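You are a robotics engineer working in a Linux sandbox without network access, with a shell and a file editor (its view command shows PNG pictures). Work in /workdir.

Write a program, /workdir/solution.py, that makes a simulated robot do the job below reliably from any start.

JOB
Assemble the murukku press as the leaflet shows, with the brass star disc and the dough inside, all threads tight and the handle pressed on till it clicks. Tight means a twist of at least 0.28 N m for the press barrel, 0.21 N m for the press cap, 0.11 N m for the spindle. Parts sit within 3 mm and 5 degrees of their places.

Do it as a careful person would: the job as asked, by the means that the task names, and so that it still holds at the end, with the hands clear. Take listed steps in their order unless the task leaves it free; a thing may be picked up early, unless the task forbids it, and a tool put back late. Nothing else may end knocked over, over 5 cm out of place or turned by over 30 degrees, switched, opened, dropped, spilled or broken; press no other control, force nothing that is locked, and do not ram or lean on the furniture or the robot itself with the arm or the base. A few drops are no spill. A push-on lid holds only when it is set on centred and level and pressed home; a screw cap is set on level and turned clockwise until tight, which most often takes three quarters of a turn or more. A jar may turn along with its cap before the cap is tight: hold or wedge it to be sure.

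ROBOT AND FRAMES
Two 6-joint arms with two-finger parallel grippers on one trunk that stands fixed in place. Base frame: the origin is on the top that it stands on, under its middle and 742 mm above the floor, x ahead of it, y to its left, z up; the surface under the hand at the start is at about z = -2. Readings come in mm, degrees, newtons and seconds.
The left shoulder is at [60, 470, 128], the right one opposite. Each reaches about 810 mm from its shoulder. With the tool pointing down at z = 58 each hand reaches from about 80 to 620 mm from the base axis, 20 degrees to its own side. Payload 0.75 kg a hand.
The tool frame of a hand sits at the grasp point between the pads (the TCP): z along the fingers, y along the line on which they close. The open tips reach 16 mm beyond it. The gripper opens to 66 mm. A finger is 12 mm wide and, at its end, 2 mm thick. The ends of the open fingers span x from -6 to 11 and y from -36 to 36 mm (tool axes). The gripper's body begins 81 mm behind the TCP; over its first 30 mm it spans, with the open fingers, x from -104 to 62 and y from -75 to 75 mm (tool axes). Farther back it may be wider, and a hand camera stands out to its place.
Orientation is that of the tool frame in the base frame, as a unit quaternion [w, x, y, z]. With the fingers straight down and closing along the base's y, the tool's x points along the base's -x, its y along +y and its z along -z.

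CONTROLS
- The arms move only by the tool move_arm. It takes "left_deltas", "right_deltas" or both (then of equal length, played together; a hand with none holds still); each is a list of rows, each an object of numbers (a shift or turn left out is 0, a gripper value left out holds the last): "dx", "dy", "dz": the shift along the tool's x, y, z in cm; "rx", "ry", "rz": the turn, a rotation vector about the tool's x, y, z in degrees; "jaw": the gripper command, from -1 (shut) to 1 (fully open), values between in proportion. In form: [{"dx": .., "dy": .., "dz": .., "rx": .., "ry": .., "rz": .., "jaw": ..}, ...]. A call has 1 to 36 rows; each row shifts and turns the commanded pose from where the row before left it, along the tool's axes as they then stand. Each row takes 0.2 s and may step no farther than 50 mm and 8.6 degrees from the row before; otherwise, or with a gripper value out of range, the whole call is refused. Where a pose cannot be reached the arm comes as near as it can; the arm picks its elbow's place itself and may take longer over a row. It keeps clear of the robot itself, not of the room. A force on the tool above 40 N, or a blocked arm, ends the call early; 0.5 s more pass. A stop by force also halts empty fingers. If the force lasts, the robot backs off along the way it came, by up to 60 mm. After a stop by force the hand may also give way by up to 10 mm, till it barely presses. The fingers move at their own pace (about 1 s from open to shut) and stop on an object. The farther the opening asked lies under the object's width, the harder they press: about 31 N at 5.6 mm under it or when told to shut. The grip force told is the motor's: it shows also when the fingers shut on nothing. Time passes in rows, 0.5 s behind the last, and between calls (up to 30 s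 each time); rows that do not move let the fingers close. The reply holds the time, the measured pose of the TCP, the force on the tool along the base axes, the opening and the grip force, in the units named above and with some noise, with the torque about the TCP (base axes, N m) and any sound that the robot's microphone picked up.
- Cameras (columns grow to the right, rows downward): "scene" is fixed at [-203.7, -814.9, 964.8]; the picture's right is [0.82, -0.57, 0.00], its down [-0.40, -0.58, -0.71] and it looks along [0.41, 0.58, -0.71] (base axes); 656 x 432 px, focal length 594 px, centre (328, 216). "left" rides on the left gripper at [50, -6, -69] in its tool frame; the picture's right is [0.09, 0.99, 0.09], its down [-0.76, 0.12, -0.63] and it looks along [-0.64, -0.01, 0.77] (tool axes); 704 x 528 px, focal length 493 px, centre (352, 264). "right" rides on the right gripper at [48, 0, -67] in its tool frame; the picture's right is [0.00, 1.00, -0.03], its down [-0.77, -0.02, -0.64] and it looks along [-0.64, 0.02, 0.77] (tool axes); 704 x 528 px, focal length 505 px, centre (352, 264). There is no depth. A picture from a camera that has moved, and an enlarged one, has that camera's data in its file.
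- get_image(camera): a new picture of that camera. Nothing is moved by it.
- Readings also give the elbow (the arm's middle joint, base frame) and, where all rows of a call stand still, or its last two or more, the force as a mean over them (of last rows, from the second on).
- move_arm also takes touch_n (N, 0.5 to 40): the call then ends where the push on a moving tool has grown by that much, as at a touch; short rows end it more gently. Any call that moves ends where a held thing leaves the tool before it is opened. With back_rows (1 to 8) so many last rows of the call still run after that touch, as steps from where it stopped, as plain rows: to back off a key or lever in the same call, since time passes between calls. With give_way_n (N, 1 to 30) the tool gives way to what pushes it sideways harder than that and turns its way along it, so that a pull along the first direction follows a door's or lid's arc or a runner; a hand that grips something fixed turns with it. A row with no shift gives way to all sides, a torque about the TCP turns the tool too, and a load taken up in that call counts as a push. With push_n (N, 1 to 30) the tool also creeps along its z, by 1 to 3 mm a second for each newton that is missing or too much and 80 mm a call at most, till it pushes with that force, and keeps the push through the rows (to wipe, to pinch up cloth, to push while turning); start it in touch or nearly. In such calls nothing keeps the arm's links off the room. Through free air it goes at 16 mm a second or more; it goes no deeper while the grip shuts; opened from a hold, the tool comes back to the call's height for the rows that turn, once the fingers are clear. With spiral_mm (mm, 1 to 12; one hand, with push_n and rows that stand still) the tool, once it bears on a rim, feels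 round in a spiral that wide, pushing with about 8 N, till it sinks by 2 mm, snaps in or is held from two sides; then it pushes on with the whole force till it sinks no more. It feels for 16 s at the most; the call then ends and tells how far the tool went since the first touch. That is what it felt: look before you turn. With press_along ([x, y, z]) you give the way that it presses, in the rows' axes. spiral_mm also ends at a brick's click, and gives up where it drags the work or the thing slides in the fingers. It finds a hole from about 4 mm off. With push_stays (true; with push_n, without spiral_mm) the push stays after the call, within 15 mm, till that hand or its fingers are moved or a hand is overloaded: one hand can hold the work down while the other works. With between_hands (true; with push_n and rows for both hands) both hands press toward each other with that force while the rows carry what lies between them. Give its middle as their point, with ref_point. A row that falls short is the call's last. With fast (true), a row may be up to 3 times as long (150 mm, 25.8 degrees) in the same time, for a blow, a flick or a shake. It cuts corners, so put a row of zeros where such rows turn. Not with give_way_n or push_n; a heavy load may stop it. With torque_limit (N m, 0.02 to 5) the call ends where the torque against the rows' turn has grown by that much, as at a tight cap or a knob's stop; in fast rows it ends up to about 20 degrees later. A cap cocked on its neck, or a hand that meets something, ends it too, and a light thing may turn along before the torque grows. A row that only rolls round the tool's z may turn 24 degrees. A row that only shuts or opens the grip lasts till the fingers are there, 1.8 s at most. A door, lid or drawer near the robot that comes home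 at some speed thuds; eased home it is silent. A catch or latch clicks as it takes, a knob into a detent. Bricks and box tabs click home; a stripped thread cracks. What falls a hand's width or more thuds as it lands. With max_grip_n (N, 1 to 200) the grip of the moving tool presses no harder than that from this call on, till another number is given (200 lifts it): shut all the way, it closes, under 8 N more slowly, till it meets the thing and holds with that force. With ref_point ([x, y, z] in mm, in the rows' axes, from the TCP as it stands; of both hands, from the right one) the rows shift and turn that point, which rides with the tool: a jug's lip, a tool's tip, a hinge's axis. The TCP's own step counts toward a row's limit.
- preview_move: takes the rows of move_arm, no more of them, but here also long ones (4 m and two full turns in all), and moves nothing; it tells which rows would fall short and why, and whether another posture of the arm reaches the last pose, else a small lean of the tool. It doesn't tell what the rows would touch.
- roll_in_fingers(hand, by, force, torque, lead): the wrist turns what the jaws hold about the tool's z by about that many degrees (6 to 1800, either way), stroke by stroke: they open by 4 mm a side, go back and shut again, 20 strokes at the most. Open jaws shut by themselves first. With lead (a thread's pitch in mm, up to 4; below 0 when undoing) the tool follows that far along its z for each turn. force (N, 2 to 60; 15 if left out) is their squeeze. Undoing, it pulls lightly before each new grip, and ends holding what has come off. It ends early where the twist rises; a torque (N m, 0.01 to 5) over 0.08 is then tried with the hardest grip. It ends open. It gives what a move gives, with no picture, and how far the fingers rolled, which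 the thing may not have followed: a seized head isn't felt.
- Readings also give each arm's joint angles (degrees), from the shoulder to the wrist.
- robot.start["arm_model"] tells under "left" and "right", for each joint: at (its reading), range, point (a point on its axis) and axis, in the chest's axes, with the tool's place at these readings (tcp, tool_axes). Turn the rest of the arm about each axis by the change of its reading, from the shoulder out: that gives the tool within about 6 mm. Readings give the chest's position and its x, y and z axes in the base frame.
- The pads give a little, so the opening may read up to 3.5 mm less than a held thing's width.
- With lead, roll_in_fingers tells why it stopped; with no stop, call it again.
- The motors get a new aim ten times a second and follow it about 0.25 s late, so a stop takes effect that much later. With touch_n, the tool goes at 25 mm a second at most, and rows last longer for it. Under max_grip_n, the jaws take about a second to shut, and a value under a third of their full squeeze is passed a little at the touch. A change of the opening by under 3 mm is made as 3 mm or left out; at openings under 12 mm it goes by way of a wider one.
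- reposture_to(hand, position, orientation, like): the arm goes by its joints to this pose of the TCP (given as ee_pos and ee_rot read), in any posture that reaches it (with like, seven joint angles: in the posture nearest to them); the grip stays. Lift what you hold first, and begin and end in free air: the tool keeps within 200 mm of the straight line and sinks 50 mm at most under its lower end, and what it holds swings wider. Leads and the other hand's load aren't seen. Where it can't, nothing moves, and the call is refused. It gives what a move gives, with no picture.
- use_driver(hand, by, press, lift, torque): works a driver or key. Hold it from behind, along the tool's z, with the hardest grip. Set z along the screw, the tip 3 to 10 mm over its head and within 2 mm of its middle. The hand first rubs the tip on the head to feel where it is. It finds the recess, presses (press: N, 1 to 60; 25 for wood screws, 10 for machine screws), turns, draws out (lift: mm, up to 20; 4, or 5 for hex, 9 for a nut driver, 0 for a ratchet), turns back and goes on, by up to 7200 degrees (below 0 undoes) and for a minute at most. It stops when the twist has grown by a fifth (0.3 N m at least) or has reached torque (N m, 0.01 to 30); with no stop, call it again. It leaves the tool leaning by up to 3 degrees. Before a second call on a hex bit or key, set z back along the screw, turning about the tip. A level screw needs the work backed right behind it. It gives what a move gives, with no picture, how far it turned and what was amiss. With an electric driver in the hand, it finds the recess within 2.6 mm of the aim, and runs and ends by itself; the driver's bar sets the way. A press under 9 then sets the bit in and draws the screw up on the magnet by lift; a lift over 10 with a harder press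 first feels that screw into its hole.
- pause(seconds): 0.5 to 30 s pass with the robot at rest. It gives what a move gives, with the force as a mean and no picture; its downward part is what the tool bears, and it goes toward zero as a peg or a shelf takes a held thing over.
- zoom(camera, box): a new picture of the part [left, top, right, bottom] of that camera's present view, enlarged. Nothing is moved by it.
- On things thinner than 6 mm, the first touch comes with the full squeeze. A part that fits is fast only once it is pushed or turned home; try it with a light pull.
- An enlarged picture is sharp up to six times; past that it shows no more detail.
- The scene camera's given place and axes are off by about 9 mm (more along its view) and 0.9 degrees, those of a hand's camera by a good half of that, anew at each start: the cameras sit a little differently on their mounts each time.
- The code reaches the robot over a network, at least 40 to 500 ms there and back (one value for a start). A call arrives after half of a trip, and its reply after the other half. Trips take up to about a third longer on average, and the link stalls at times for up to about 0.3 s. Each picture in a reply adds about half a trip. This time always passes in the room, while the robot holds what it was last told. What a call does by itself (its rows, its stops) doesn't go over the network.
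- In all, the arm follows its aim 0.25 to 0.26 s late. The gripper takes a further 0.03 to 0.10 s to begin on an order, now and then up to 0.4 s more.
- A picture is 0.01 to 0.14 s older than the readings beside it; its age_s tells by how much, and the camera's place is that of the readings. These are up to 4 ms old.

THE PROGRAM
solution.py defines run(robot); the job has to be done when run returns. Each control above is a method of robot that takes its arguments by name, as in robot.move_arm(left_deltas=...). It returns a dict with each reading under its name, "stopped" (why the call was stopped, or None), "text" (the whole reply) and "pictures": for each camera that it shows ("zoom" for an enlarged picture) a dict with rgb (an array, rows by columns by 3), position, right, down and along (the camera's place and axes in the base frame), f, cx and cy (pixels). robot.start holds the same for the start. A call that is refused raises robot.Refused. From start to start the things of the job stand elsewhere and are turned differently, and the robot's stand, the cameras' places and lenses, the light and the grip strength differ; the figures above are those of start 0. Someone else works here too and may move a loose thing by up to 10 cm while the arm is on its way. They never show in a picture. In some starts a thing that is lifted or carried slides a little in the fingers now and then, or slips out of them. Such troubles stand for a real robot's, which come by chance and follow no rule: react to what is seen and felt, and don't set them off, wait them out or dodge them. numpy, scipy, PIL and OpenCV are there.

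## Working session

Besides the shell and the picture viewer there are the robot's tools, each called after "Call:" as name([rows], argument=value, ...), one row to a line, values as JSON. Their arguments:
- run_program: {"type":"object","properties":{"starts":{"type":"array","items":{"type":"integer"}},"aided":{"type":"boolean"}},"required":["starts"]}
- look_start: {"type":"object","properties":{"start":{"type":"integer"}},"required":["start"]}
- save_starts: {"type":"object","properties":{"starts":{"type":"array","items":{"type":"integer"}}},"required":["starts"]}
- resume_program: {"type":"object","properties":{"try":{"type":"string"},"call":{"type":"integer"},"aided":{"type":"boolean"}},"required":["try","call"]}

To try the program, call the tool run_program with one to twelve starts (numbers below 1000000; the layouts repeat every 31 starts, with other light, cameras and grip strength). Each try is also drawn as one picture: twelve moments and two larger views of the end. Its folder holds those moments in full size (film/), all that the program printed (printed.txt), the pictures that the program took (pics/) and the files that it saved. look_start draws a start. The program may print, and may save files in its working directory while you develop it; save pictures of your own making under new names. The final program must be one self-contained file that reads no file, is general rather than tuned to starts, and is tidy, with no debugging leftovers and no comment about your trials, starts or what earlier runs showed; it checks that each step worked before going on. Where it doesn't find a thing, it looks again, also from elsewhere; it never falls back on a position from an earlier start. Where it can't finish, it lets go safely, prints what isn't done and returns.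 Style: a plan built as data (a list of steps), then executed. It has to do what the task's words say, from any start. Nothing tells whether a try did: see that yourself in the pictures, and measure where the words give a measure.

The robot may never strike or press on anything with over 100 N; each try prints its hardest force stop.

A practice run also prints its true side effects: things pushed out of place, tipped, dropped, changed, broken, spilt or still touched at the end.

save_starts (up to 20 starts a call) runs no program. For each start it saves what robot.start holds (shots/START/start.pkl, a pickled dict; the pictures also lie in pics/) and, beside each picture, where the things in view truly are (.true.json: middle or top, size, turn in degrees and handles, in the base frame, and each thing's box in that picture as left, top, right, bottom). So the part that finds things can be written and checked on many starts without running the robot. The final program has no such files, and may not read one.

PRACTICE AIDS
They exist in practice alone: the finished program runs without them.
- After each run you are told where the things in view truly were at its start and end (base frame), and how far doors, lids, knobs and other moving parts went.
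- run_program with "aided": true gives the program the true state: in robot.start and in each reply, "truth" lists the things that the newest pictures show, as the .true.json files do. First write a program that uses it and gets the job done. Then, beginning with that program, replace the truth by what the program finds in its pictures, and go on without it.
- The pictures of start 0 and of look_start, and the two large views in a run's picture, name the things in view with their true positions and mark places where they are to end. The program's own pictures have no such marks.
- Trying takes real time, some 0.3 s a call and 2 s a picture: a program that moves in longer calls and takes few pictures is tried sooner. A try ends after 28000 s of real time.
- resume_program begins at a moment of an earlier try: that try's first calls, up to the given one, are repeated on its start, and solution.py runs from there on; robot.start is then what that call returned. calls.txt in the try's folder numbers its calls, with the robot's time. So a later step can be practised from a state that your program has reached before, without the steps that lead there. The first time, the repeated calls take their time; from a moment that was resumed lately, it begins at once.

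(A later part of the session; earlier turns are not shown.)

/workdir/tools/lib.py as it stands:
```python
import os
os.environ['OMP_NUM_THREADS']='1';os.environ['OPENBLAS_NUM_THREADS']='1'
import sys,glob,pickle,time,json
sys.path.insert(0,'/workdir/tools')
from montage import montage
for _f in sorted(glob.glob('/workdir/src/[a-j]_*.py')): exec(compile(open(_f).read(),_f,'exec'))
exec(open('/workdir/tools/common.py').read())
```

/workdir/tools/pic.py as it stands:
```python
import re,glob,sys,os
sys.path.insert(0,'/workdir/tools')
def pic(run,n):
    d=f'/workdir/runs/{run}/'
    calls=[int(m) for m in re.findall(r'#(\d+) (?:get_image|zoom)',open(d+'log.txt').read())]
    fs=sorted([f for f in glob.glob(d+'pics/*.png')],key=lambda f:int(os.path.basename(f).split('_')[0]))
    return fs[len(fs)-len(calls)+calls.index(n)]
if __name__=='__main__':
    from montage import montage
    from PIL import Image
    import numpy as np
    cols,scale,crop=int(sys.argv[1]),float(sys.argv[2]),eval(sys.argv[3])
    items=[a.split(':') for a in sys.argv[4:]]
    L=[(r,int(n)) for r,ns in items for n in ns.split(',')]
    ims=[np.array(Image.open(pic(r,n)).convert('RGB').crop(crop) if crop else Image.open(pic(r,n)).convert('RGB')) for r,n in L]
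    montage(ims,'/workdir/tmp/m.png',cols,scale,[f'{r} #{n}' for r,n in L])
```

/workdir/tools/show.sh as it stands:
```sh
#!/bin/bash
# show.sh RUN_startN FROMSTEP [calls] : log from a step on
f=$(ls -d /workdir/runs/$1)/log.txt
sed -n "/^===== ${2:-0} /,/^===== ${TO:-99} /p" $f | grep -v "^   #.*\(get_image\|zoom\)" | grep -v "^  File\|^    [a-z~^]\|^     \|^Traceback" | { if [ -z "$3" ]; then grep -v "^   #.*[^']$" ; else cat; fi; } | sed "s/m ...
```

Call:
run_program(starts=[53,57,60,61,63,64,65,66,67,68,69,70], aided=true)

```text
start 53: the program ran to its end; ended at 1122 s after 613 calls; force stops 0; side effects: none; picture: runs/057_start53/film.png
truly, at the start (base frame, mm): press tripod middle [382.0, -92.0, 40.0], turned -153.0 degrees; star disc middle [186.0, 140.0, 12.0], turned 111.0 degrees; dough roll middle [278.0, 287.0, 34.0], turned -40.0 degrees; piston middle [291.0, -304.0, 16.0], turned -90.0 degrees; press barrel middle [309.0, 194.0, 48.0], turned 116.0 degrees; press cap middle [454.0, -249.0, 18.0], turned -21.0 degrees; spindle middle [471.0, -390.0, 56.0], turned 17.0 degrees; wooden handle middle [339.0, -394.0, 13.0], turned -161.0 degrees; disc tray middle [242.0, 215.0, 5.0], turned -74.0 degrees; spindle tray middle [381.0, -330.0, 17.0], turned -75.0 degrees; noodle disc middle [157.0, 245.0, 12.0], turned -74.0 degrees; murukku press leaflet middle [566.0, 29.0, 132.0], turned -77.0 degrees
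truly, at the end (base frame, mm): press tripod middle [161.0, -98.0, 40.0], turned -117.0 degrees; dough roll middle [145.0, -92.0, 103.0], turned -139.0 degrees; piston middle [145.0, -90.0, 146.0], turned -47.0 degrees; press barrel middle [144.0, -90.0, 118.0], turned 21.0 degrees; press cap middle [144.0, -90.0, 170.0], turned -2.0 degrees; spindle middle [144.0, -90.0, 211.0], turned -60.0 degrees; wooden handle middle [144.0, -90.0, 260.0], turned -102.0 degrees; spindle tray middle [381.0, -330.0, 17.0], turned -75.0 degrees; disc tray middle [242.0, 215.0, 5.0], turned -74.0 degrees; noodle disc middle [157.0, 245.0, 12.0], turned -74.0 degrees; napkin middle [429.0, -626.0, 22.0], its own corners [[425.0, -608.0, 0.0], [442.0, -726.0, 8.0], [482.0, -732.0, 0.0], [475.0, -495.0, 0.0]], 30% lying open; murukku press leaflet middle [566.0, 29.0, 132.0], turned -77.0 degrees
put the dough into the barrel: stopped in row 2 (left hand): the arm was blocked (upper arm on something outside); the commanded p
ok 613 calls; real 1660 s

start 57: the program ran to its end; ended at 1295 s after 622 calls; force stops 0; side effects: none; picture: runs/057_start57/film.png
truly, at the start (base frame, mm): press tripod middle [281.0, -96.0, 33.0], turned 74.0 degrees; star disc middle [235.0, 158.0, 11.0], turned -66.0 degrees; dough roll middle [313.0, 301.0, 28.0], turned -179.0 degrees; piston middle [288.0, -303.0, 12.0], turned -118.0 degrees; press barrel middle [333.0, 226.0, 41.0], turned 61.0 degrees; press cap middle [394.0, -353.0, 14.0], turned -121.0 degrees; spindle middle [412.0, -410.0, 47.0], turned 20.0 degrees; wooden handle middle [317.0, -407.0, 10.0], turned 135.0 degrees; disc tray middle [274.0, 232.0, 4.0], turned -62.0 degrees; noodle disc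 middle [189.0, 243.0, 11.0], turned -62.0 degrees; murukku press leaflet middle [575.0, -32.0, 130.0], turned -82.0 degrees; spindle tray middle [348.0, -379.0, 13.0], turned -93.0 degrees
truly, at the end (base frame, mm): press tripod middle [162.0, -91.0, 33.0], turned 123.0 degrees; dough roll middle [176.0, -84.0, 88.0], turned 124.0 degrees; piston middle [176.0, -82.0, 125.0], turned -86.0 degrees; press barrel middle [176.0, -82.0, 101.0], turned 179.0 degrees; press cap middle [176.0, -82.0, 146.0], turned -136.0 degrees; spindle middle [176.0, -82.0, 182.0], turned -46.0 degrees; wooden handle middle [176.0, -82.0, 224.0], turned -108.0 degrees; spindle tray middle [348.0, -379.0, 13.0], turned -93.0 degrees; disc tray middle [274.0, 233.0, 4.0], turned -62.0 degrees; noodle disc middle [190.0, 245.0, 11.0], turned -62.0 degrees; napkin middle [360.0, -625.0, 20.0], its own corners [[358.0, -607.0, -2.0], [362.0, -726.0, 6.0], [401.0, -737.0, -2.0], [420.0, -500.0, -2.0]], 30% lying open; murukku press leaflet middle [575.0, -32.0, 130.0], turned -82.0 degrees
ok 622 calls; real 1848 s

start 60: the program ran to its end; ended at 966 s after 548 calls; force stops 0; side effects: none; picture: runs/057_start60/film.png
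truly, at the start (base frame, mm): press tripod middle [309.0, -99.0, 38.0], turned 154.0 degrees; star disc middle [299.0, 147.0, 9.0], turned 55.0 degrees; dough roll middle [432.0, 253.0, 31.0], turned 145.0 degrees; piston middle [213.0, -340.0, 14.0], turned -101.0 degrees; press barrel middle [434.0, 123.0, 46.0], turned 147.0 degrees; press cap middle [370.0, -290.0, 15.0], turned -39.0 degrees; spindle middle [432.0, -384.0, 53.0], turned 113.0 degrees; wooden handle middle [296.0, -410.0, 10.0], turned -170.0 degrees; disc tray middle [365.0, 196.0, 2.0], turned -94.0 degrees; noodle disc middle [303.0, 250.0, 9.0], turned -94.0 degrees; spindle tray middle [323.0, -362.0, 15.0], turned -76.0 degrees; murukku press leaflet middle [616.0, -141.0, 129.0], turned -89.0 degrees
truly, at the end (base frame, mm): press tripod middle [163.0, -104.0, 38.0], turned -134.0 degrees; dough roll middle [149.0, -92.0, 99.0], turned 90.0 degrees; press barrel middle [149.0, -90.0, 115.0], turned -179.0 degrees; press cap middle [149.0, -90.0, 168.0], turned 82.0 degrees; spindle middle [149.0, -90.0, 206.0], turned -58.0 degrees; wooden handle middle [149.0, -90.0, 255.0], turned -103.0 degrees; spindle tray middle [323.0, -362.0, 15.0], turned -76.0 degrees; noodle disc middle [303.0, 250.0, 9.0], turned -94.0 degrees; disc tray middle [365.0, 196.0, 2.0], turned -94.0 degrees; napkin middle [313.0, -673.0, 19.0], its own corners [[314.0, -654.0, -3.0], [299.0, -773.0, 5.0], [335.0, -790.0, -3.0], [392.0, -559.0, -3.0]], 30% lying open; murukku press leaflet middle [616.0, -141.0, 129.0], turned -89.0 degrees
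ok 548 calls; real 1408 s

start 61: the program ran to its end; ended at 1461 s after 800 calls; force stops 0; side effects: none; picture: runs/057_start61/film.png
truly, at the start (base frame, mm): press tripod middle [305.0, -48.0, 40.0], turned 28.0 degrees; star disc middle [172.0, 153.0, 13.0], turned 104.0 degrees; dough roll middle [313.0, 256.0, 34.0], turned 109.0 degrees; piston middle [207.0, -270.0, 16.0], turned 137.0 degrees; press barrel middle [324.0, 155.0, 48.0], turned 176.0 degrees; press cap middle [365.0, -251.0, 18.0], turned -164.0 degrees; spindle middle [403.0, -367.0, 55.0], turned -121.0 degrees; wooden handle middle [263.0, -390.0, 13.0], turned 155.0 degrees; spindle tray middle [316.0, -320.0, 17.0], turned -82.0 degrees; disc tray middle [233.0, 211.0, 5.0], turned -81.0 degrees; noodle disc middle [153.0, 248.0, 13.0], turned -81.0 degrees; murukku press leaflet middle [552.0, -13.0, 132.0], turned -80.0 degrees
truly, at the end (base frame, mm): press tripod middle [136.0, -72.0, 40.0], turned 25.0 degrees; dough roll middle [318.0, 259.0, 34.0], turned 109.0 degrees; piston middle [207.0, -270.0, 16.0], turned 137.0 degrees; press barrel middle [144.0, -90.0, 117.0], turned 105.0 degrees; press cap middle [365.0, -251.0, 18.0], turned -164.0 degrees; spindle middle [403.0, -367.0, 55.0], turned -121.0 degrees; wooden handle middle [263.0, -390.0, 13.0], turned 155.0 degrees; spindle tray middle [316.0, -320.0, 17.0], turned -82.0 degrees; disc tray middle [233.0, 211.0, 5.0], turned -81.0 degrees; noodle disc middle [153.0, 248.0, 13.0], turned -81.0 degrees; napkin middle [353.0, -624.0, 22.0], its own corners [[351.0, -605.0, 0.0], [358.0, -724.0, 7.0], [397.0, -734.0, 0.0], [410.0, -497.0, 0.0]], 30% lying open; murukku press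 leaflet middle [552.0, -13.0, 132.0], turned -80.0 degrees
set the barrel into the ring: stopped in row 10 (left hand): the held thing left the tool; the commanded pose is now the measured 
set the barrel into the ring: there is no room for the hand round the barrel
set the barrel into the ring: stopped in row 20 (left hand): the held thing left the tool; the commanded pose is now the measured 
screw the barrel tight: the barrel is not screwed home
screw the barrel tight: the barrel is not screwed home
screw the barrel tight: the barrel is not screwed home
screw the barrel tight: the barrel is not screwed home
screw the barrel tight: the barrel is not screwed home
screw the barrel tight: the barrel is not screwed home
screw the barrel tight: the barrel is not screwed home
screw the barrel tight: the barrel is not screwed home
Not done: screw the barrel tight

start 63: the program ran to its end; ended at 1163 s after 579 calls; force stops 0; side effects: none; picture: runs/057_start63/film.png
truly, at the start (base frame, mm): press tripod middle [355.0, -84.0, 38.0], turned -176.0 degrees; star disc middle [206.0, 141.0, 11.0], turned -94.0 degrees; dough roll middle [324.0, 274.0, 32.0], turned 118.0 degrees; piston middle [262.0, -307.0, 14.0], turned 114.0 degrees; press barrel middle [358.0, 149.0, 46.0], turned -129.0 degrees; press cap middle [396.0, -261.0, 15.0], turned -37.0 degrees; spindle middle [422.0, -353.0, 53.0], turned -115.0 degrees; wooden handle middle [325.0, -392.0, 10.0], turned -136.0 degrees; disc tray middle [262.0, 205.0, 3.0], turned -77.0 degrees; noodle disc middle [181.0, 241.0, 11.0], turned -77.0 degrees; murukku press leaflet middle [573.0, -53.0, 129.0], turned -79.0 degrees; spindle tray middle [332.0, -344.0, 15.0], turned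 -72.0 degrees
truly, at the end (base frame, mm): press tripod middle [159.0, -102.0, 38.0], turned -122.0 degrees; dough roll middle [142.0, -93.0, 101.0], turned 71.0 degrees; piston middle [142.0, -92.0, 144.0], turned 153.0 degrees; press barrel middle [143.0, -91.0, 115.0], turned -121.0 degrees; press cap middle [143.0, -91.0, 167.0], turned 97.0 degrees; spindle middle [143.0, -91.0, 209.0], turned 157.0 degrees; wooden handle middle [143.0, -91.0, 258.0], turned -107.0 degrees; spindle tray middle [332.0, -344.0, 15.0], turned -72.0 degrees; noodle disc middle [181.0, 241.0, 11.0], turned -77.0 degrees; disc tray middle [262.0, 205.0, 3.0], turned -77.0 degrees; napkin middle [404.0, -633.0, 19.0], its own corners [[401.0, -614.0, -3.0], [415.0, -733.0, 5.0], [454.0, -741.0, -3.0], [454.0, -503.0, -3.0]], 30% lying open; murukku press leaflet middle [573.0, -53.0, 129.0], turned -79.0 degrees
set the spindle into the cap: stopped in row 5 (right hand): the held thing left the tool; the commanded pose is now the measured 
ok 579 calls; real 1636 s

start 64: the program ran to its end; ended at 908 s after 529 calls; force stops 0; side effects: none; picture: runs/057_start64/film.png
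truly, at the start (base frame, mm): press tripod middle [351.0, -43.0, 29.0], turned -161.0 degrees; star disc middle [242.0, 211.0, 5.0], turned 101.0 degrees; dough roll middle [367.0, 288.0, 24.0], turned 29.0 degrees; piston middle [285.0, -291.0, 7.0], turned 103.0 degrees; press barrel middle [366.0, 183.0, 37.0], turned -47.0 degrees; press cap middle [419.0, -227.0, 9.0], turned 124.0 degrees; spindle middle [458.0, -344.0, 44.0], turned -40.0 degrees; wooden handle middle [320.0, -383.0, 4.0], turned -164.0 degrees; disc tray middle [315.0, 259.0, -2.0], turned -93.0 degrees; noodle disc middle [243.0, 313.0, 5.0], turned -93.0 degrees; spindle tray middle [373.0, -309.0, 8.0], turned -76.0 degrees; murukku press leaflet middle [604.0, 23.0, 124.0], turned -84.0 degrees
truly, at the end (base frame, mm): press tripod middle [164.0, -102.0, 29.0], turned -141.0 degrees; dough roll middle [155.0, -87.0, 88.0], turned -38.0 degrees; piston middle [154.0, -88.0, 128.0], turned 138.0 degrees; press barrel middle [153.0, -88.0, 101.0], turned -105.0 degrees; press cap middle [153.0, -88.0, 150.0], turned -177.0 degrees; spindle middle [153.0, -88.0, 188.0], turned 10.0 degrees; wooden handle middle [153.0, -88.0, 234.0], turned -105.0 degrees; noodle disc middle [243.0, 313.0, 5.0], turned -93.0 degrees; disc tray middle [315.0, 259.0, -2.0], turned -93.0 degrees; spindle tray middle [371.0, -309.0, 8.0], turned -77.0 degrees; napkin middle [359.0, -570.0, 14.0], its own corners [[359.0, -552.0, -8.0], [357.0, -671.0, 0.0], [395.0, -684.0, -8.0], [426.0, -448.0, -8.0]], 30% lying open
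ok 529 calls; real 1319 s

start 65: the program ran to its end; ended at 980 s after 559 calls; force stops 0; side effects: none; picture: runs/057_start65/film.png
truly, at the start (base frame, mm): press tripod middle [298.0, 23.0, 36.0], turned 18.0 degrees; star disc middle [253.0, 236.0, 12.0], turned 86.0 degrees; dough roll middle [394.0, 338.0, 31.0], turned -29.0 degrees; piston middle [261.0, -207.0, 14.0], turned 161.0 degrees; press barrel middle [388.0, 225.0, 44.0], turned -60.0 degrees; press cap middle [396.0, -216.0, 16.0], turned -165.0 degrees; spindle middle [376.0, -309.0, 50.0], turned -6.0 degrees; wooden handle middle [265.0, -310.0, 11.0], turned -174.0 degrees; disc tray middle [323.0, 282.0, 5.0], turned -98.0 degrees; spindle tray middle [337.0, -253.0, 15.0], turned -94.0 degrees; noodle disc middle [264.0, 344.0, 12.0], turned -98.0 degrees; murukku press leaflet middle [627.0, 47.0, 132.0], turned -87.0 degrees
truly, at the end (base frame, mm): press tripod middle [181.0, -98.0, 36.0], turned -124.0 degrees; dough roll middle [169.0, -90.0, 91.0], turned -112.0 degrees; piston middle [166.0, -88.0, 129.0], turned 156.0 degrees; press barrel middle [167.0, -88.0, 106.0], turned 5.0 degrees; press cap middle [167.0, -88.0, 153.0], turned 72.0 degrees; spindle middle [167.0, -88.0, 188.0], turned 140.0 degrees; wooden handle middle [167.0, -88.0, 232.0], turned -106.0 degrees; noodle disc middle [264.0, 344.0, 12.0], turned -98.0 degrees; disc tray middle [323.0, 282.0, 5.0], turned -98.0 degrees; spindle tray middle [337.0, -253.0, 15.0], turned -94.0 degrees; napkin middle [356.0, -536.0, 22.0], its own corners [[356.0, -517.0, -1.0], [349.0, -636.0, 7.0], [386.0, -650.0, -1.0], [428.0, -416.0, -1.0]], 30% lying open
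stand the tripod within reach: the tripod has been moved
ok 559 calls; real 1449 s

start 66: the program ran to its end; ended at 970 s after 551 calls; force stops 0; side effects: none; picture: runs/057_start66/film.png
truly, at the start (base frame, mm): press tripod middle [414.0, 16.0, 39.0], turned 159.0 degrees; star disc middle [295.0, 317.0, 10.0], turned -117.0 degrees; dough roll middle [438.0, 355.0, 32.0], turned -128.0 degrees; piston middle [220.0, -182.0, 15.0], turned -51.0 degrees; press barrel middle [425.0, 256.0, 47.0], turned -96.0 degrees; press cap middle [406.0, -185.0, 16.0], turned -42.0 degrees; spindle middle [368.0, -309.0, 54.0], turned -69.0 degrees; wooden handle middle [255.0, -295.0, 11.0], turned 153.0 degrees; disc tray middle [379.0, 348.0, 3.0], turned -107.0 degrees; spindle tray middle [321.0, -241.0, 16.0], turned -96.0 degrees; noodle disc middle [328.0, 418.0, 10.0], turned -107.0 degrees; murukku press leaflet middle [633.0, 139.0, 130.0], turned -94.0 degrees
truly, at the end (base frame, mm): press tripod middle [138.0, -96.0, 39.0], turned 151.0 degrees; dough roll middle [148.0, -81.0, 102.0], turned 176.0 degrees; piston middle [148.0, -80.0, 145.0], turned -9.0 degrees; press barrel middle [148.0, -79.0, 117.0], turned -166.0 degrees; press cap middle [148.0, -79.0, 169.0], turned -21.0 degrees; spindle middle [148.0, -79.0, 210.0], turned -107.0 degrees; wooden handle middle [148.0, -79.0, 260.0], turned -104.0 degrees; noodle disc middle [328.0, 418.0, 10.0], turned -107.0 degrees; spindle tray middle [321.0, -241.0, 16.0], turned -96.0 degrees; disc tray middle [379.0, 348.0, 3.0], turned -107.0 degrees; napkin middle [294.0, -513.0, 20.0], its own corners [[296.0, -494.0, -2.0], [276.0, -612.0, 6.0], [311.0, -630.0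, -2.0], [378.0, -402.0, -2.0]], 30% lying open; murukku press leaflet middle [633.0, 139.0, 130.0], turned -94.0 degrees
ok 551 calls; real 1410 s

start 67: the program ran to its end; ended at 914 s after 538 calls; force stops 0; side effects: none; picture: runs/057_start67/film.png
truly, at the start (base frame, mm): press tripod middle [287.0, -35.0, 35.0], turned 106.0 degrees; star disc middle [210.0, 192.0, 9.0], turned 79.0 degrees; dough roll middle [310.0, 312.0, 29.0], turned -138.0 degrees; piston middle [228.0, -250.0, 11.0], turned -80.0 degrees; press barrel middle [341.0, 196.0, 43.0], turned -174.0 degrees; press cap middle [379.0, -209.0, 13.0], turned -63.0 degrees; spindle middle [386.0, -292.0, 50.0], turned 133.0 degrees; wooden handle middle [263.0, -344.0, 8.0], turned -149.0 degrees; disc tray middle [275.0, 244.0, 1.0], turned -88.0 degrees; spindle tray middle [309.0, -276.0, 12.0], turned -76.0 degrees; noodle disc middle [205.0, 296.0, 9.0], turned -88.0 degrees; murukku press leaflet middle [552.0, 43.0, 127.0], turned -89.0 degrees
truly, at the end (base frame, mm): press tripod middle [137.0, -98.0, 35.0], turned 131.0 degrees; dough roll middle [152.0, -86.0, 97.0], turned 168.0 degrees; press barrel middle [152.0, -86.0, 111.0], turned -95.0 degrees; press cap middle [152.0, -86.0, 162.0], turned -2.0 degrees; spindle middle [152.0, -86.0, 203.0], turned 45.0 degrees; wooden handle middle [152.0, -86.0, 251.0], turned -104.0 degrees; noodle disc middle [205.0, 296.0, 9.0], turned -88.0 degrees; spindle tray middle [309.0, -276.0, 12.0], turned -76.0 degrees; disc tray middle [275.0, 244.0, 1.0], turned -88.0 degrees; napkin middle [304.0, -591.0, 18.0], its own corners [[304.0, -573.0, -5.0], [298.0, -692.0, 3.0], [335.0, -706.0, -5.0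], [375.0, -472.0, -5.0]], 30% lying open; murukku press leaflet middle [552.0, 43.0, 127.0], turned -89.0 degrees
ok 538 calls; real 1423 s

start 68: the program ran to its end; ended at 999 s after 616 calls; force stops 0; side effects: none; picture: runs/057_start68/film.png
truly, at the start (base frame, mm): press tripod middle [190.0, -39.0, 30.0], turned 92.0 degrees; star disc middle [108.0, 168.0, 5.0], turned -129.0 degrees; dough roll middle [254.0, 248.0, 25.0], turned -33.0 degrees; piston middle [259.0, -277.0, 7.0], turned -14.0 degrees; press barrel middle [246.0, 129.0, 38.0], turned 174.0 degrees; press cap middle [409.0, -247.0, 8.0], turned 70.0 degrees; spindle middle [418.0, -325.0, 45.0], turned 145.0 degrees; wooden handle middle [320.0, -343.0, 4.0], turned -179.0 degrees; murukku press leaflet middle [537.0, 44.0, 123.0], turned -76.0 degrees; disc tray middle [181.0, 202.0, -3.0], turned -102.0 degrees; noodle disc middle [128.0, 268.0, 5.0], turned -102.0 degrees; spindle tray middle [353.0, -296.0, 8.0], turned -77.0 degrees
truly, at the end (base frame, mm): press tripod middle [120.0, -72.0, 30.0], turned 76.0 degrees; star disc middle [140.0, -77.0, 60.0], turned -127.0 degrees; dough roll middle [140.0, -76.0, 91.0], turned -64.0 degrees; piston middle [139.0, -76.0, 133.0], turned 19.0 degrees; press barrel middle [138.0, -76.0, 105.0], turned -83.0 degrees; press cap middle [138.0, -76.0, 156.0], turned -178.0 degrees; spindle middle [138.0, -76.0, 196.0], turned -166.0 degrees; wooden handle middle [138.0, -76.0, 243.0], turned -103.0 degrees; spindle tray middle [353.0, -296.0, 8.0], turned -77.0 degrees; noodle disc middle [128.0, 268.0, 5.0], turned -102.0 degrees; disc tray middle [181.0, 202.0, -3.0], turned -102.0 degrees;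 napkin middle [387.0, -581.0, 13.0], its own corners [[383.0, -562.0, -9.0], [400.0, -680.0, -1.0], [439.0, -687.0, -9.0], [434.0, -449.0, -9.0]], 30% lying open; murukku press leaflet middle [537.0, 44.0, 123.0], turned -76.0 degrees
stand the tripod within reach: the tripod has been moved
set the barrel into the ring: the barrel does not sit right
ok 616 calls; real 1529 s

start 69: the program ran to its end; ended at 1035 s after 528 calls; force stops 0; side effects: none; picture: runs/057_start69/film.png
truly, at the start (base frame, mm): press tripod middle [364.0, -21.0, 34.0], turned 149.0 degrees; star disc middle [314.0, 204.0, 9.0], turned -108.0 degrees; dough roll middle [444.0, 280.0, 29.0], turned 92.0 degrees; piston middle [151.0, -239.0, 11.0], turned -106.0 degrees; press barrel middle [440.0, 153.0, 43.0], turned -60.0 degrees; press cap middle [318.0, -232.0, 13.0], turned 121.0 degrees; spindle middle [347.0, -316.0, 49.0], turned -111.0 degrees; wooden handle middle [220.0, -323.0, 8.0], turned -20.0 degrees; disc tray middle [386.0, 236.0, 1.0], turned -103.0 degrees; noodle disc middle [332.0, 300.0, 9.0], turned -103.0 degrees; spindle tray middle [261.0, -275.0, 12.0], turned -79.0 degrees; murukku press leaflet middle [596.0, -117.0, 127.0], turned -98.0 degrees
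truly, at the end (base frame, mm): press tripod middle [135.0, -91.0, 34.0], turned 131.0 degrees; dough roll middle [150.0, -80.0, 95.0], turned 35.0 degrees; press barrel middle [149.0, -79.0, 110.0], turned -61.0 degrees; press cap middle [149.0, -79.0, 160.0], turned -129.0 degrees; spindle middle [149.0, -79.0, 200.0], turned -163.0 degrees; wooden handle middle [149.0, -79.0, 248.0], turned 77.0 degrees; noodle disc middle [332.0, 300.0, 9.0], turned -103.0 degrees; spindle tray middle [260.0, -275.0, 12.0], turned -79.0 degrees; disc tray middle [386.0, 236.0, 1.0], turned -103.0 degrees; napkin middle [229.0, -608.0, 18.0], its own corners [[232.0, -590.0, -5.0], [204.0, -705.0, 3.0], [237.0, -727.0, -5.0], [322.0, -504.0, -5.0]], 30% lying open; murukku press leaflet middle [596.0, -117.0, 127.0], turned -98.0 degrees
ok 528 calls; real 1465 s

start 70: the program ran to its end; ended at 978 s after 551 calls; force stops 0; side effects: none; picture: runs/057_start70/film.png
truly, at the start (base frame, mm): press tripod middle [334.0, 96.0, 30.0], turned 104.0 degrees; star disc middle [353.0, 327.0, 5.0], turned 85.0 degrees; dough roll middle [470.0, 410.0, 24.0], turned -126.0 degrees; piston middle [213.0, -194.0, 8.0], turned -56.0 degrees; press barrel middle [471.0, 342.0, 37.0], turned 137.0 degrees; press cap middle [374.0, -242.0, 9.0], turned 13.0 degrees; spindle middle [350.0, -328.0, 44.0], turned -20.0 degrees; wooden handle middle [233.0, -275.0, 5.0], turned -166.0 degrees; napkin middle [250.0, -510.0, 15.0], its own corners [[253.0, -492.0, -7.0], [226.0, -608.0, 1.0], [260.0, -629.0, -7.0], [341.0, -405.0, -7.0]], 30% lying open; spindle tray middle [292.0, -259.0, 9.0], turned -104.0 degrees; noodle disc middle [351.0, 418.0, 5.0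], turned -89.0 degrees; disc tray middle [418.0, 372.0, -2.0], turned -89.0 degrees
truly, at the end (base frame, mm): press tripod middle [153.0, -95.0, 30.0], turned 125.0 degrees; dough roll middle [165.0, -85.0, 87.0], turned 167.0 degrees; press barrel middle [167.0, -85.0, 100.0], turned 161.0 degrees; press cap middle [167.0, -85.0, 148.0], turned -180.0 degrees; spindle middle [167.0, -85.0, 186.0], turned 49.0 degrees; wooden handle middle [167.0, -85.0, 230.0], turned -105.0 degrees; spindle tray middle [292.0, -259.0, 9.0], turned -104.0 degrees; noodle disc middle [351.0, 418.0, 5.0], turned -89.0 degrees; disc tray middle [418.0, 372.0, -2.0], turned -89.0 degrees; napkin middle [250.0, -510.0, 15.0], its own corners [[253.0, -492.0, -7.0], [226.0, -608.0, 1.0], [260.0, -629.0, -7.0], [341.0, -405.0, -7.0]], 30% lying open
ok 551 calls; real 1453 s
```

```bash
cd /workdir && TO=5 W=170 tools/show.sh 057_start61 2 | head -150
```

```text
===== 2 lay the star disc into the ring
 seen tripod:0.85/1.0 | cost 236.9 s 1.055 table -.3 new [] 8.6s
 seen star disc:0.99/1.0 | cost 241.1 s 1.055 table -.7 new [] .4s
 settled 1 calls, miss [0.54 -1.18 -.08 -.1 -.18 .18]
 settled 1 calls, miss [0.43 .45 -.31 .27 .28 .17]
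 DIP 2.7 [0.02 1.04 -2.03]
 LOAD star disc foot [3.59 -.08 15.05] lean [-12.07 -.33] moved [-.1 .67 .03] q .93 .93 3 vs truth (([-3.48, 2.88, 1.42]), 3)
 seen | cost 241.1 s 1.055 table -.7 new [] 11.4s
 MISSED tripod 79
== checkpoint miss 79 real 449 s
 LOAD star disc foot [3.62 -.04 14.95] lean [-11.77 -.29] moved [0.03 .04 -.1 ] q 1.0 1.0 3 vs truth (([-3.15, 4.26, 12.82]), 18)
 seen tripod:0.85/0.8 | cost 241.4 s 1.055 table -.7 new ['tripod'] 11.7s
 LOAD star disc foot [3.51 -.04 15.17] lean [-11.86 -.23] moved [-.1 . .22] q .95 .95 3 vs truth (([-3.22, 3.03, 2.31]), 5)
 settled 2 calls, miss [-.01 -1.07 7.3 .13 -.12 .02]
 LOAD star disc foot [3.51 -.02 15.17] lean [-11.88 -.19] moved [0. .01 . ] q .98 .98 3 vs truth (([-2.51, 2.88, .05]), 0)
 DRIFT [0. .] [0.61] offset [0. -1.07 7.3 ]
 DIP 7.3 [-.59 .03 -5.75]
 LOAD star disc foot [3.14 -.02 15.41] lean [-10.69 -.04] moved [-.37 .01 .24] q .81 .86 19 vs truth (([-3.04, 2.52, .14]), 1)
 DRIFT [0. .] [0.54] offset [-.52 -1.44 1.38]
 MOVED star disc [143.0, -88.0, 84.0] [143.0, -88.0, 71.0] 0
 seen tripod:0.90/1.0 star disc:0.95/1.0 | cost 242.0 s 1.055 table -.8 new [] .5s
 INSPECT star disc proud .98 tilt .7 [140.57 -84.38 69.07] moved [0.08 -.33] vs truth (([-2.44, 3.6 , .07]), 0) tripod yaw 26.0
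== checkpoint s2 95 real 540 s
===== 3 set the barrel into the ring
 seen tripod:0.84/1.0 | cost 243.5 s 1.055 table -.8 new [] 7.3s
 seen barrel:0.94/1.0 | cost 244.8 s 1.055 table -.8 new [] .4s
 settled 1 calls, miss [0.82 .49 -.22 -.3 .1 .19]
 settled 5 calls, miss [-.31 .6 -.64 .39 .41 -.05]
!! set the barrel into the ring: stopped in row 10 (left hand): the held thing left the tool; the commanded pose is now the measured one
 seen barrel:0.94/1.0 | cost 245.0 s 1.055 table -.8 new ['barrel'] 9.4s
 seen barrel:0.96/1.0 | cost 246.1 s 1.055 table -.9 new [] .3s
!! set the barrel into the ring: there is no room for the hand round the barrel
 seen barrel:0.98/1.0 | cost 246.6 s 1.055 table -.9 new [] .3s
 settled 1 calls, miss [0.57 .26 -.38 .01 -.08 -.22]
 MOVED dough roll [313.0, 256.0, 34.0] [318.0, 259.0, 34.0] 0
 settled 1 calls, miss [0.28 -.51 .79 .17 .22 .28]
 LOAD barrel foot [55.79 -.2 56.81] lean [-43.04 -.23] moved [0.74 -.24 .59] q .17 .96 2 vs truth (([-6.81, 4.61, .8 ]), 178)
 settled 0 calls, miss [-.18 1.44 3.91 .38 .35 .17]
 DIP 3.9 [-.56 .18 -2.41]
 seen barrel:0.97/1.0 | cost 247.5 s 1.055 table -.9 new [] .4s
 settled 1 calls, miss [-.2 .06 .52 -.07 -.09 -.02]
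 settled 2 calls, miss [-.38 -.17 .02 .29 .33 -.03]
!! set the barrel into the ring: stopped in row 20 (left hand): the held thing left the tool; the commanded pose is now the measured one
 seen barrel:0.94/1.0 | cost 246.9 s 1.055 table -.9 new [] .3s
 settled 1 calls, miss [0.39 .83 -.83 .42 .08 .35]
 settled 7 calls, miss [-.28 .1 .09 .52 .01 -.43]
 LOAD barrel foot [23.9 -.03 79.18] lean [-18.27 .01] moved [-.64 -.32 .38] q .97 .97 2 vs truth (([-3.26, 3.9 , .86]), 180)
 seen tripod:0.78/0.9 | cost 246.1 s 1.055 table -.9 new ['tripod'] 9.2s
 LOAD barrel foot [23.89 -.12 79.19] lean [-18.28 .07] moved [-. -.1 .01] q .98 .98 2 vs truth (([-3.32, 3.17, 2.11]), 176)
 settled 1 calls, miss [-.01 -.85 7.06 .1 .04 -.18]
 LOAD barrel foot [23.79 -.1 79.25] lean [-18.24 .06] moved [-.1 .02 .06] q .96 .96 2 vs truth (([-3.37, 1.91, .36]), 180)
 DRIFT [0. .] [0] offset [0.03 -.96 7.03]
 DIP 9.1 [0.41 .49 -7.05]
 LOAD barrel foot [23.47 -.12 79.29] lean [-17.97 .07] moved [-.32 -.02 .05] q .96 .96 2 vs truth (([-2.95, 2.79, -.64]), 180)
 DRIFT [0. .] [0] offset [0.47 -.79 .04]
 MOVED press barrel [145.0, -88.0, 126.0] [145.0, -88.0, 117.0] 180
 seen barrel:0.93/0.9 | cost 250.8 s 1.055 table -.9 new [] .4s
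 INSPECT barrel proud -6.29 tilt .4 [142.47 -84.5 72.46] moved [0.89 -.41] vs truth (([-2.8 , 3.4 , .46]), 180) tripod yaw 26.0
== checkpoint s3 180 real 778 s
===== 4 screw the barrel tight
 settled 4 calls, miss [-.93 .16 -2.2 -.13 -.07 .15]
 settled 3 calls, miss [0.56 .29 .57 -.12 .17 -.06]
 STROKE False -163..151 [142.01 -85.26 154.46] [-.51 .3 -1.78] 58.2 m.03 .11 .18 .16 .16 .21 .28 .15 .14 .17 .12 .15 .13
 BETWEEN barrel [-.25 .05 .07] q .90 n 133 in tool [0.3 .31 14.96]
 settled 0 calls, miss [-1.1 .05 -.96 -.57 .61 -.59]
 STROKE False -164..164 [140.69 -85.28 152.72] [0.29 .24 -1.8 ] 58.0 .19 .19 .22 .15 .30 .28 .21 .18 .25 .22 .13 .12 .13 .11
 BETWEEN barrel [0.08 .89 .14] q .94 n 129 in tool [1.23 .22 13.13]
 settled 2 calls, miss [0.03 .34 .16 -.6 .48 .16]
 STROKE False -150..156 [141.01 -84.18 153.87] [-1.32 .71 -.98] 58.0 .18 .12 .16 .08 .21 .15 .19 .13 .15 .12 .21
 BETWEEN barrel [-.49 .11 .14] q .97 n 132 in tool [0.13 .17 14.81]
 settled 0 calls, miss [-.1 -.3 -.98 -.73 .37 -.67]
 seen barrel:0.96/1.0 | cost 250.3 s 1.055 table -.9 new [] 1.4s
 INSPECT barrel proud .40 tilt .1 [139.71 -83.71 71.55] moved [-.03 -.05] vs truth (([-3.35, 3.25, -.45]), 180) tripod yaw 26.0
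!! screw the barrel tight: the barrel is not screwed home
 settled 0 calls, miss [-.8 -.58 -.02 -.44 .09 .12]
 settled 1 calls, miss [-.49 -.6 -.08 -.54 .12 -.06]
 STROKE False -159..168 [139.78 -84.25 152.82] [0.71 -1.33 -.86] 58.0 m.03 .20 .29 .22 .16 .20 .21 .17 .32 .29 .18 .16 .17 .22 .16
 BETWEEN barrel [0.32 -.31 .09] q .92 n 133 in tool [0.53 .53 14.14]
 settled 2 calls, miss [0.4 -.27 -1.07 -.7 .26 -.1 ]
 STROKE False -162..153 [140.68 -85.85 153.26] [0.59 -.35 -1.26] 58.8 .19 .27 .26 .16 .22 .33 .16 .17 .26 .25 .16 .13 .15 .22 .18
 BETWEEN barrel [0.1 .25 .09] q .92 n 133 in tool [0.35 .52 14.2 ]
 settled 2 calls, miss [0.06 .07 -1. -.37 .21 -.02]
 STROKE False -162..165 [141.28 -86.26 152.75] [0.62 -.32 -1.49] 58.8 .17 .16 .20 .12 .13 .34 .30 .17 .19 .26 .19 .18 .16 .31
 BETWEEN barrel [-.05 .31 .3 ] q .96 n 130 in tool [0.6 .15 13.64]
 settled 2 calls, miss [-.16 1.04 1.05 .13 .18 -.01]
 seen barrel:0.96/1.0 | cost 250.3 s 1.055 table -.9 new [] .8s
 INSPECT barrel proud .16 tilt .3 [141.33 -85.81 71.32] moved [-.11 .26] vs truth (([-2.78, 3.01, -.68]), 180) tripod yaw 26.0
!! screw the barrel tight: the barrel is not screwed home
 settled 0 calls, miss [-.6 .44 . .27 .23 -.52]
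 settled 1 calls, miss [0.67 -.13 .94 -.08 .02 .19]
 STROKE False -153..154 [141.69 -86.22 152.31] [-.6 -.03 -1.22] 58.0 m.01 .23 .12 .10 .23 .17 .11 .22 .20 .14 .09 .17 .24 .10 .12
 BETWEEN barrel [-.06 -.21 .26] q .95 n 132 in tool [0.38 .84 13.42]
 settled 1 calls, miss [0.06 1.16 .48 -.53 .05 .34]
 STROKE False -161..153 [141.38 -85.26 154.54] [-.21 -.08 -1.45] 58.0 .22 .15 .17 .17 .21 .19 .17 .20 .14 .17 .12 .21 .21 .22 .14
 BETWEEN barrel [0.45 -1.29 .09] q .94 n 140 in tool [-1.6 -.12 17.7 ]
 settled 2 calls, miss [-.31 -.24 -.74 -.19 -.28 .4 ]
 STROKE False -162..152 [141.38 -87.5 152.91] [0.21 .22 -.64] 58.0 .35 .21 .25 .27 .24 .18 .20 .31 .20 .17 .33 .25 .19 .14 .30 .25 .16 .17 .24 .23 .20
 BETWEEN barrel [-.19 .66 .16] q .96 n 133 in tool [0.94 .56 14.47]
 settled 1 calls, miss [-.42 .39 .86 -.35 -.21 .52]
 seen barrel:0.96/0.9 | cost 251.5 s 1.055 table -.9 new [] .7s
 INSPECT barrel proud .29 tilt .2 [141.18 -86.94 71.45] moved [-.06 -.22] vs truth (([-2.95, 3.12, -.55]), 180) tripod yaw 25.0
!! screw the barrel tight: the barrel is not screwed home
 settled 1 calls, miss [-.09 .03 .16 -.36 .23 .01]
 settled 1 calls, miss [-.52 .33 1.17 -.32 -.04 -.25]
 STROKE False -162..145 [139.86 -87.03 154.64] [1.92 -.11 -.55] 58.0 m.03 .20 .20 .22 .13 .26 .18 .14 .07 .24 .24 .16 .21 .25 .19
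 BETWEEN barrel [0.8 .75 .22] q .89 n 131 in tool [0.88 .11 16.23]
 settled 0 calls, miss [0.64 -.25 .65 -.3 -.36 -.43]
 STROKE False -155..145 [141.38 -86.67 154.08] [0.36 -.65 -1.71] 58.0 .19 .13 .19 .24 .24 .13 .30 .18 .16 .17 .22 .19 .13
 BETWEEN barrel [-.23 .38 .39] q .91 n 131 in tool [1.07 -.12 14.7 ]
 settled 0 calls, miss [0.89 .6 -1.08 -.32 -.28 -.42]
 STROKE False -155..152 [141.67 -86.33 152.57] [-.5 .33 -2.17] 58.0 .12 .21 .18 .15 .18 .14 .11 .19 .16 .14 .12
 BETWEEN barrel [0.38 -.96 .08] q .93 n 134 in tool [-1.67 .02 12.61]
 settled 1 calls, miss [-.03 .26 -.94 -.1 -.44 .35]
 seen barrel:0.97/1.0 | cost 251.2 s 1.055 table -.9 new [] .6s
 INSPECT barrel proud .19 tilt .3 [141.56 -86.7 71.35] moved [-.21 .41] vs truth (([-3.48, 3.05, -.66]), 180) tripod yaw 25.0
!! screw the barrel tight: the barrel is not screwed home
 settled 0 calls, miss [0.33 1.33 .02 .2 -.2 .17]
 settled 2 calls, miss [0.02 .69 .13 -.24 .09 .1 ]
 STROKE False -151..170 [141.99 -87.18 153.65] [-1.11 .28 -1.61] 59.1 m.02 .21 .24 .16 .14 .25 .21 .18 .16 .17 .16 .18 .06 .20
 BETWEEN barrel [-.59 -.01 .03] q .93 n 132 in tool [0.02 .14 14.31]
 settled 2 calls, miss [0.44 -.18 -.53 -.43 .34 -.06]
 STROKE False -160..154 [140.8 -87.71 153.06] [-.31 .53 -1.1 ] 58.0 .16 .11 .10 .18 .21 .23 .18 .21 .20 .16 .08 .18
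 BETWEEN barrel [-.35 1.13 .25] q .95 n 129 in tool [1.04 -.09 14.06]
 settled 2 calls, miss [0.19 -.28 -.53 -.58 .18 . ]
 STROKE False -161..153 [140.31 -86.52 153.67] [-.21 .53 -1. ] 58.0 .20 .13 .10 .06 .18 .22 .20 .19 .18 .16 .15 .13
 BETWEEN barrel [-.57 .21 .11] q .96 n 133 in tool [0.2 .42 14.69]
 settled 0 calls, miss [-.12 -.55 -1.02 -.65 .34 -.42]
 seen barrel:0.96/1.0 | cost 251.8 s 1.055 table -.9 new [] .7s
 INSPECT barrel proud .40 tilt .1 [139.96 -85.71 71.56] moved [0.39 .22] vs truth (([-3.12, 3.22, -.44]), 180) tripod yaw 25.0
!! screw the barrel tight: the barrel is not screwed home
 settled 0 calls, miss [0.17 -.54 . .14 .02 .01]
 settled 3 calls, miss [0.03 .59 -.72 -.52 .05 .14]
 STROKE False -151..170 [140.49 -85.29 154.86] [0.4 -1.3 -2.1] 58.8 m.04 .24 .19 .20 .17 .20 .25 .20 .12 .18 .19 .15 .15 .18
 BETWEEN barrel [0.24 -1.05 .23] q .95 n 131 in tool [-.34 -.44 15.01]
 settled 0 calls, miss [0.96 .72 -.92 -.42 .39 -.95]
 STROKE False -160..154 [141.52 -86.46 152.77] [-1.12 .48 -1.18] 58.0 .27 .16 .15 .19 .05 .11 .13 .14 .20 .17 .11 .02
 BETWEEN barrel [-.59 -.3 .2 ] q .96 n 134 in tool [-.62 .45 13.73]
 settled 1 calls, miss [-.28 .79 -1.31 -.44 .49 .6 ]
 STROKE False -162..146 [140.6 -86.24 152.48] [-.16 .21 -1.26] 58.0 .21 .18 .21 .11 .16 .21 .17 .13 .23 .16 .07
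 BETWEEN barrel [-.39 -.19 .16] q .95 n 130 in tool [-.3 .14 13.42]
 settled 3 calls, miss [-.84 -.27 -.32 -.15 .29 -.03]
 seen barrel:0.96/0.9 | cost 251.7 s 1.055 table -.9 new [] .7s
 INSPECT barrel proud .38 tilt .1 [139.98 -86.52 71.54] moved [-.1 -.25] vs truth (([-3.1 , 2.52, -.46]), 180) tripod yaw 25.0
!! screw the barrel tight: the barrel is not screwed home
 settled 1 calls, miss [0.11 -.15 1.25 .04 .23 -.1 ]
 settled 3 calls, miss [-.03 . .56 -.33 -.09 -.11]
 STROKE False -151..155 [140.55 -86.84 155.15] [0.32 -.27 -2.13] 58.0 m.03 .17 .16 .18 .21 .19 .22 .21 .19 .15 .18 .22
 BETWEEN barrel [0.09 -.15 .26] q .94 n 134 in tool [0.7 .55 15.45]
 settled 1 calls, miss [-.36 1.03 .04 -.31 -.18 .58]
 STROKE False -160..147 [140.51 -86.26 154.82] [0.72 .03 -1.8 ] 58.0 .21 .17 .17 .14 .16 .18 .13 .22 .34 .25 .23 .22 .28 .18
```

```bash
cd /workdir && grep -n -B12 -A8 "upper arm" runs/057_start53/log.txt | cut -c1-260 | head -60
```

```text
409-  INSPECT barrel proud 1.05 tilt 0.3 [142.9  -88.91  71.26] moved [ 0.24 -0.37] vs truth (array([-0.9 , -0.87, -1.74]), 0) tripod yaw -116.0
410-== checkpoint s4 263 real 860 s
411-===== 5 put the dough into the barrel
412-   #264 t549 move_a {'right_deltas': 16} p[278.8, -329.1, 215.2] F[1.4, 2.4, -6.0] M[-0.04, -0.11, -0.01] o66.0 g0.1  
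413-   #265 t554 move_a {'left_deltas': 21} p[139.4, -63.9, 209.0] F[-1.8, 20.2, -8.9] M[-0.33, 0.0, 0.04] o66.0 g0.0  
414-   #266 get_image {'camera': 'left'} 
415-  seen barrel:0.99/0.8 | cost 152.5 s 1.058 table -2.0 new [] slack [ 0.05  0.04  0.02 -0.    0.    0.  ] 0.4s
416-   #267 t556 move_a {'left_deltas': 2, 'max_grip_n': 200.0} p[138.3, -63.9, 208.9] F[-2.3, 15.0, -5.3] M[0.03, -0.09, 0.05] o57.0 g0.0  
417-   #268 t563 move_a {'left_deltas': 28} p[244.3, 280.3, 110.0] F[7.1, -10.9, -0.4] M[-0.07, -0.17, -0.02] o57.0 g0.1  
418-   #269 get_image {'camera': 'left'} 
419-  seen  | cost 152.5 s 1.058 table -2.0 new [] slack [0. 0. 0. 0. 0. 0.] 12.2s
420-  MISSED dough 269
421:   #270 t578 move_a {'left_deltas': 11} p[244.5, 280.7, 162.9] F[8.2, -14.0, -12.5] M[-0.17, -0.29, -0.02] o57.0 g0.0  ['the left upper arm leant on something, up to 38 N', 'hardest press of base, trunk or arm so far: 38 N']
422:   #271 t579 move_a {'left_deltas': 15} p[244.6, 280.0, 165.0] F[1.8, -3.3, 5.4] M[0.28, 0.15, 0.02] o57.0 g0.1 STOP:stopped in row 2 (left hand): the arm was blocked (upper arm on something outside); the commanded pose is now the measured one ['the left u
423:!! put the dough into the barrel: stopped in row 2 (left hand): the arm was blocked (upper arm on something outside); the commanded pose is now the measured one
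424-   #272 t580 move_a {'left_deltas': 2} p[246.3, 280.3, 165.3] F[6.2, -4.1, 1.8] M[0.26, 0.33, -0.01] o57.0 g0.1  ['hardest press of base, trunk or arm so far: 43 N', 'stops so far: 1']
425-   #273 t581 move_a {'left_deltas': 2, 'max_grip_n': 200.0} p[246.3, 280.3, 165.3] F[6.3, -4.5, 2.5] M[0.22, 0.3, -0.01] o57.0 g0.1  ['hardest press of base, trunk or arm so far: 43 N', 'stops so far: 1']
426-   #274 t585 move_a {'left_deltas': 15} p[218.0, 277.7, 108.6] F[-0.5, 9.4, -2.3] M[-0.35, 0.11, -0.17] o57.0 g0.0  ['hardest press of base, trunk or arm so far: 43 N', 'stops so far: 1']
427-   #275 get_image {'camera': 'left'} 
428-  seen dough:0.85/0.9 | cost 152.2 s 1.058 table -2.0 new [] slack [-0.01 -0.04  0.01 -0.    0.   -0.  ] 0.3s
429-   #276 t588 move_a {'left_deltas': 7} p[275.5, 279.5, 100.1] F[-7.1, 10.3, -1.1] M[0.08, -0.09, -0.04] o57.0 g0.0  ['hardest press of base, trunk or arm so far: 43 N', 'stops so far: 1']
430-   #277 get_image {'camera': 'left'} 
431-   #278 t589 move_a {'left_deltas': 2} p[275.1, 281.0, 100.6] F[6.8, -12.0, -2.2] M[-0.24, -0.1, -0.15] o57.0 g0.0  ['hardest press of base, trunk or arm so far: 43 N', 'stops so far: 1']
```

```bash
cd /workdir && grep -n "^\(26[6-9]\|27[0-6]\) " runs/057_start53/calls.txt | cut -c1-250; ls runs/057_start53 | grep ck_; cat tools/ck.py; grep -l "leant on\|hardest press" runs/05*/log.txt
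```

```text
266:266 554.2 s get_image
267:267 555.9 s move_arm
268:268 562.7 s move_arm
269:269 562.8 s get_image
270:270 577.9 s move_arm
271:271 578.8 s move_arm
272:272 579.8 s move_arm
273:273 580.8 s move_arm
274:274 585.1 s move_arm
275:275 585.1 s get_image
276:276 587.6 s move_arm
ck_0080_s0.pkl
ck_0100_s1.pkl
ck_0140_s2.pkl
ck_0154_miss.pkl
ck_0157_miss.pkl
ck_0159_miss.pkl
ck_0161_miss.pkl
ck_0182_s3.pkl
ck_0263_s4.pkl
ck_0302_s5.pkl
ck_0329_s6.pkl
ck_0357_s7.pkl
ck_0438_s8.pkl
ck_0465_s9.pkl
ck_0568_s10.pkl
ck_0599_s11.pkl
ck_0612_s12.pkl
ck_0613_s13.pkl
exec(open('/workdir/tools/lib.py').read())
def load(f):
    f=glob.glob('/workdir/runs/'+f)[0]
    st=re.search(r'start(\d+)',f)[1]; g=f'/workdir/shots/{st}/start.pkl'; FAKE=type('R',(),dict(start=pickle.load(open(g,'rb')) if os.path.exists(g) else None))
    def im(g): return cv2.imread(g if os.path.exists(g) and g.startswith('/workdir/runs') else os.path.join(os.path.dirname(f),os.path.basename(g)),-1)
    class U(pickle.Unpickler):
        def persistent_load(s, i): return FAKE if i[0]=='robot' else im(i[1]) if i[0]=='image' else globals()[i[1]] if i[0]=='class' else next(p for p in PARTS if p.name==i[1])
    return U(open(f,'rb')).load()[1]
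from pic import pic
def replay(rig,run,n=None,f=None):
    f=f or pic(run,n); arm=rig.left if 'left' in f else rig.right
    def P(f): return Picture(dict(json.load(open(f[:-4]+'.json')),rgb=cv2.imread(f)[...,::-1]))
    p=P(f); told=p.camera@inverse(inverse(arm.home_pose)@P(f'/workdir/runs/{run}/pics/000_{arm.side}.png').camera)
    e=arm.errors; arm.errors=e*0; q=arm.joints_for(told); arm.errors=e
    if n:
        for l in open(f'/workdir/runs/{run}/log.txt'):
            m=re.match(r"   #(\d+) .*'%s_deltas.* o([\d.]+) g"%arm.side,l)
            if m and int(m[1])<n: arm.opening=float(m[2])
    arm.q=q; return arm.adopt(p,q)
def crop(im,c,h):
    c=np.clip(np.asarray(c).astype(int),h,np.array(im.shape[1::-1])-h); return im[c[1]-h:c[1]+h,c[0]-h:c[0]+h]
runs/057_start53/log.txt
```

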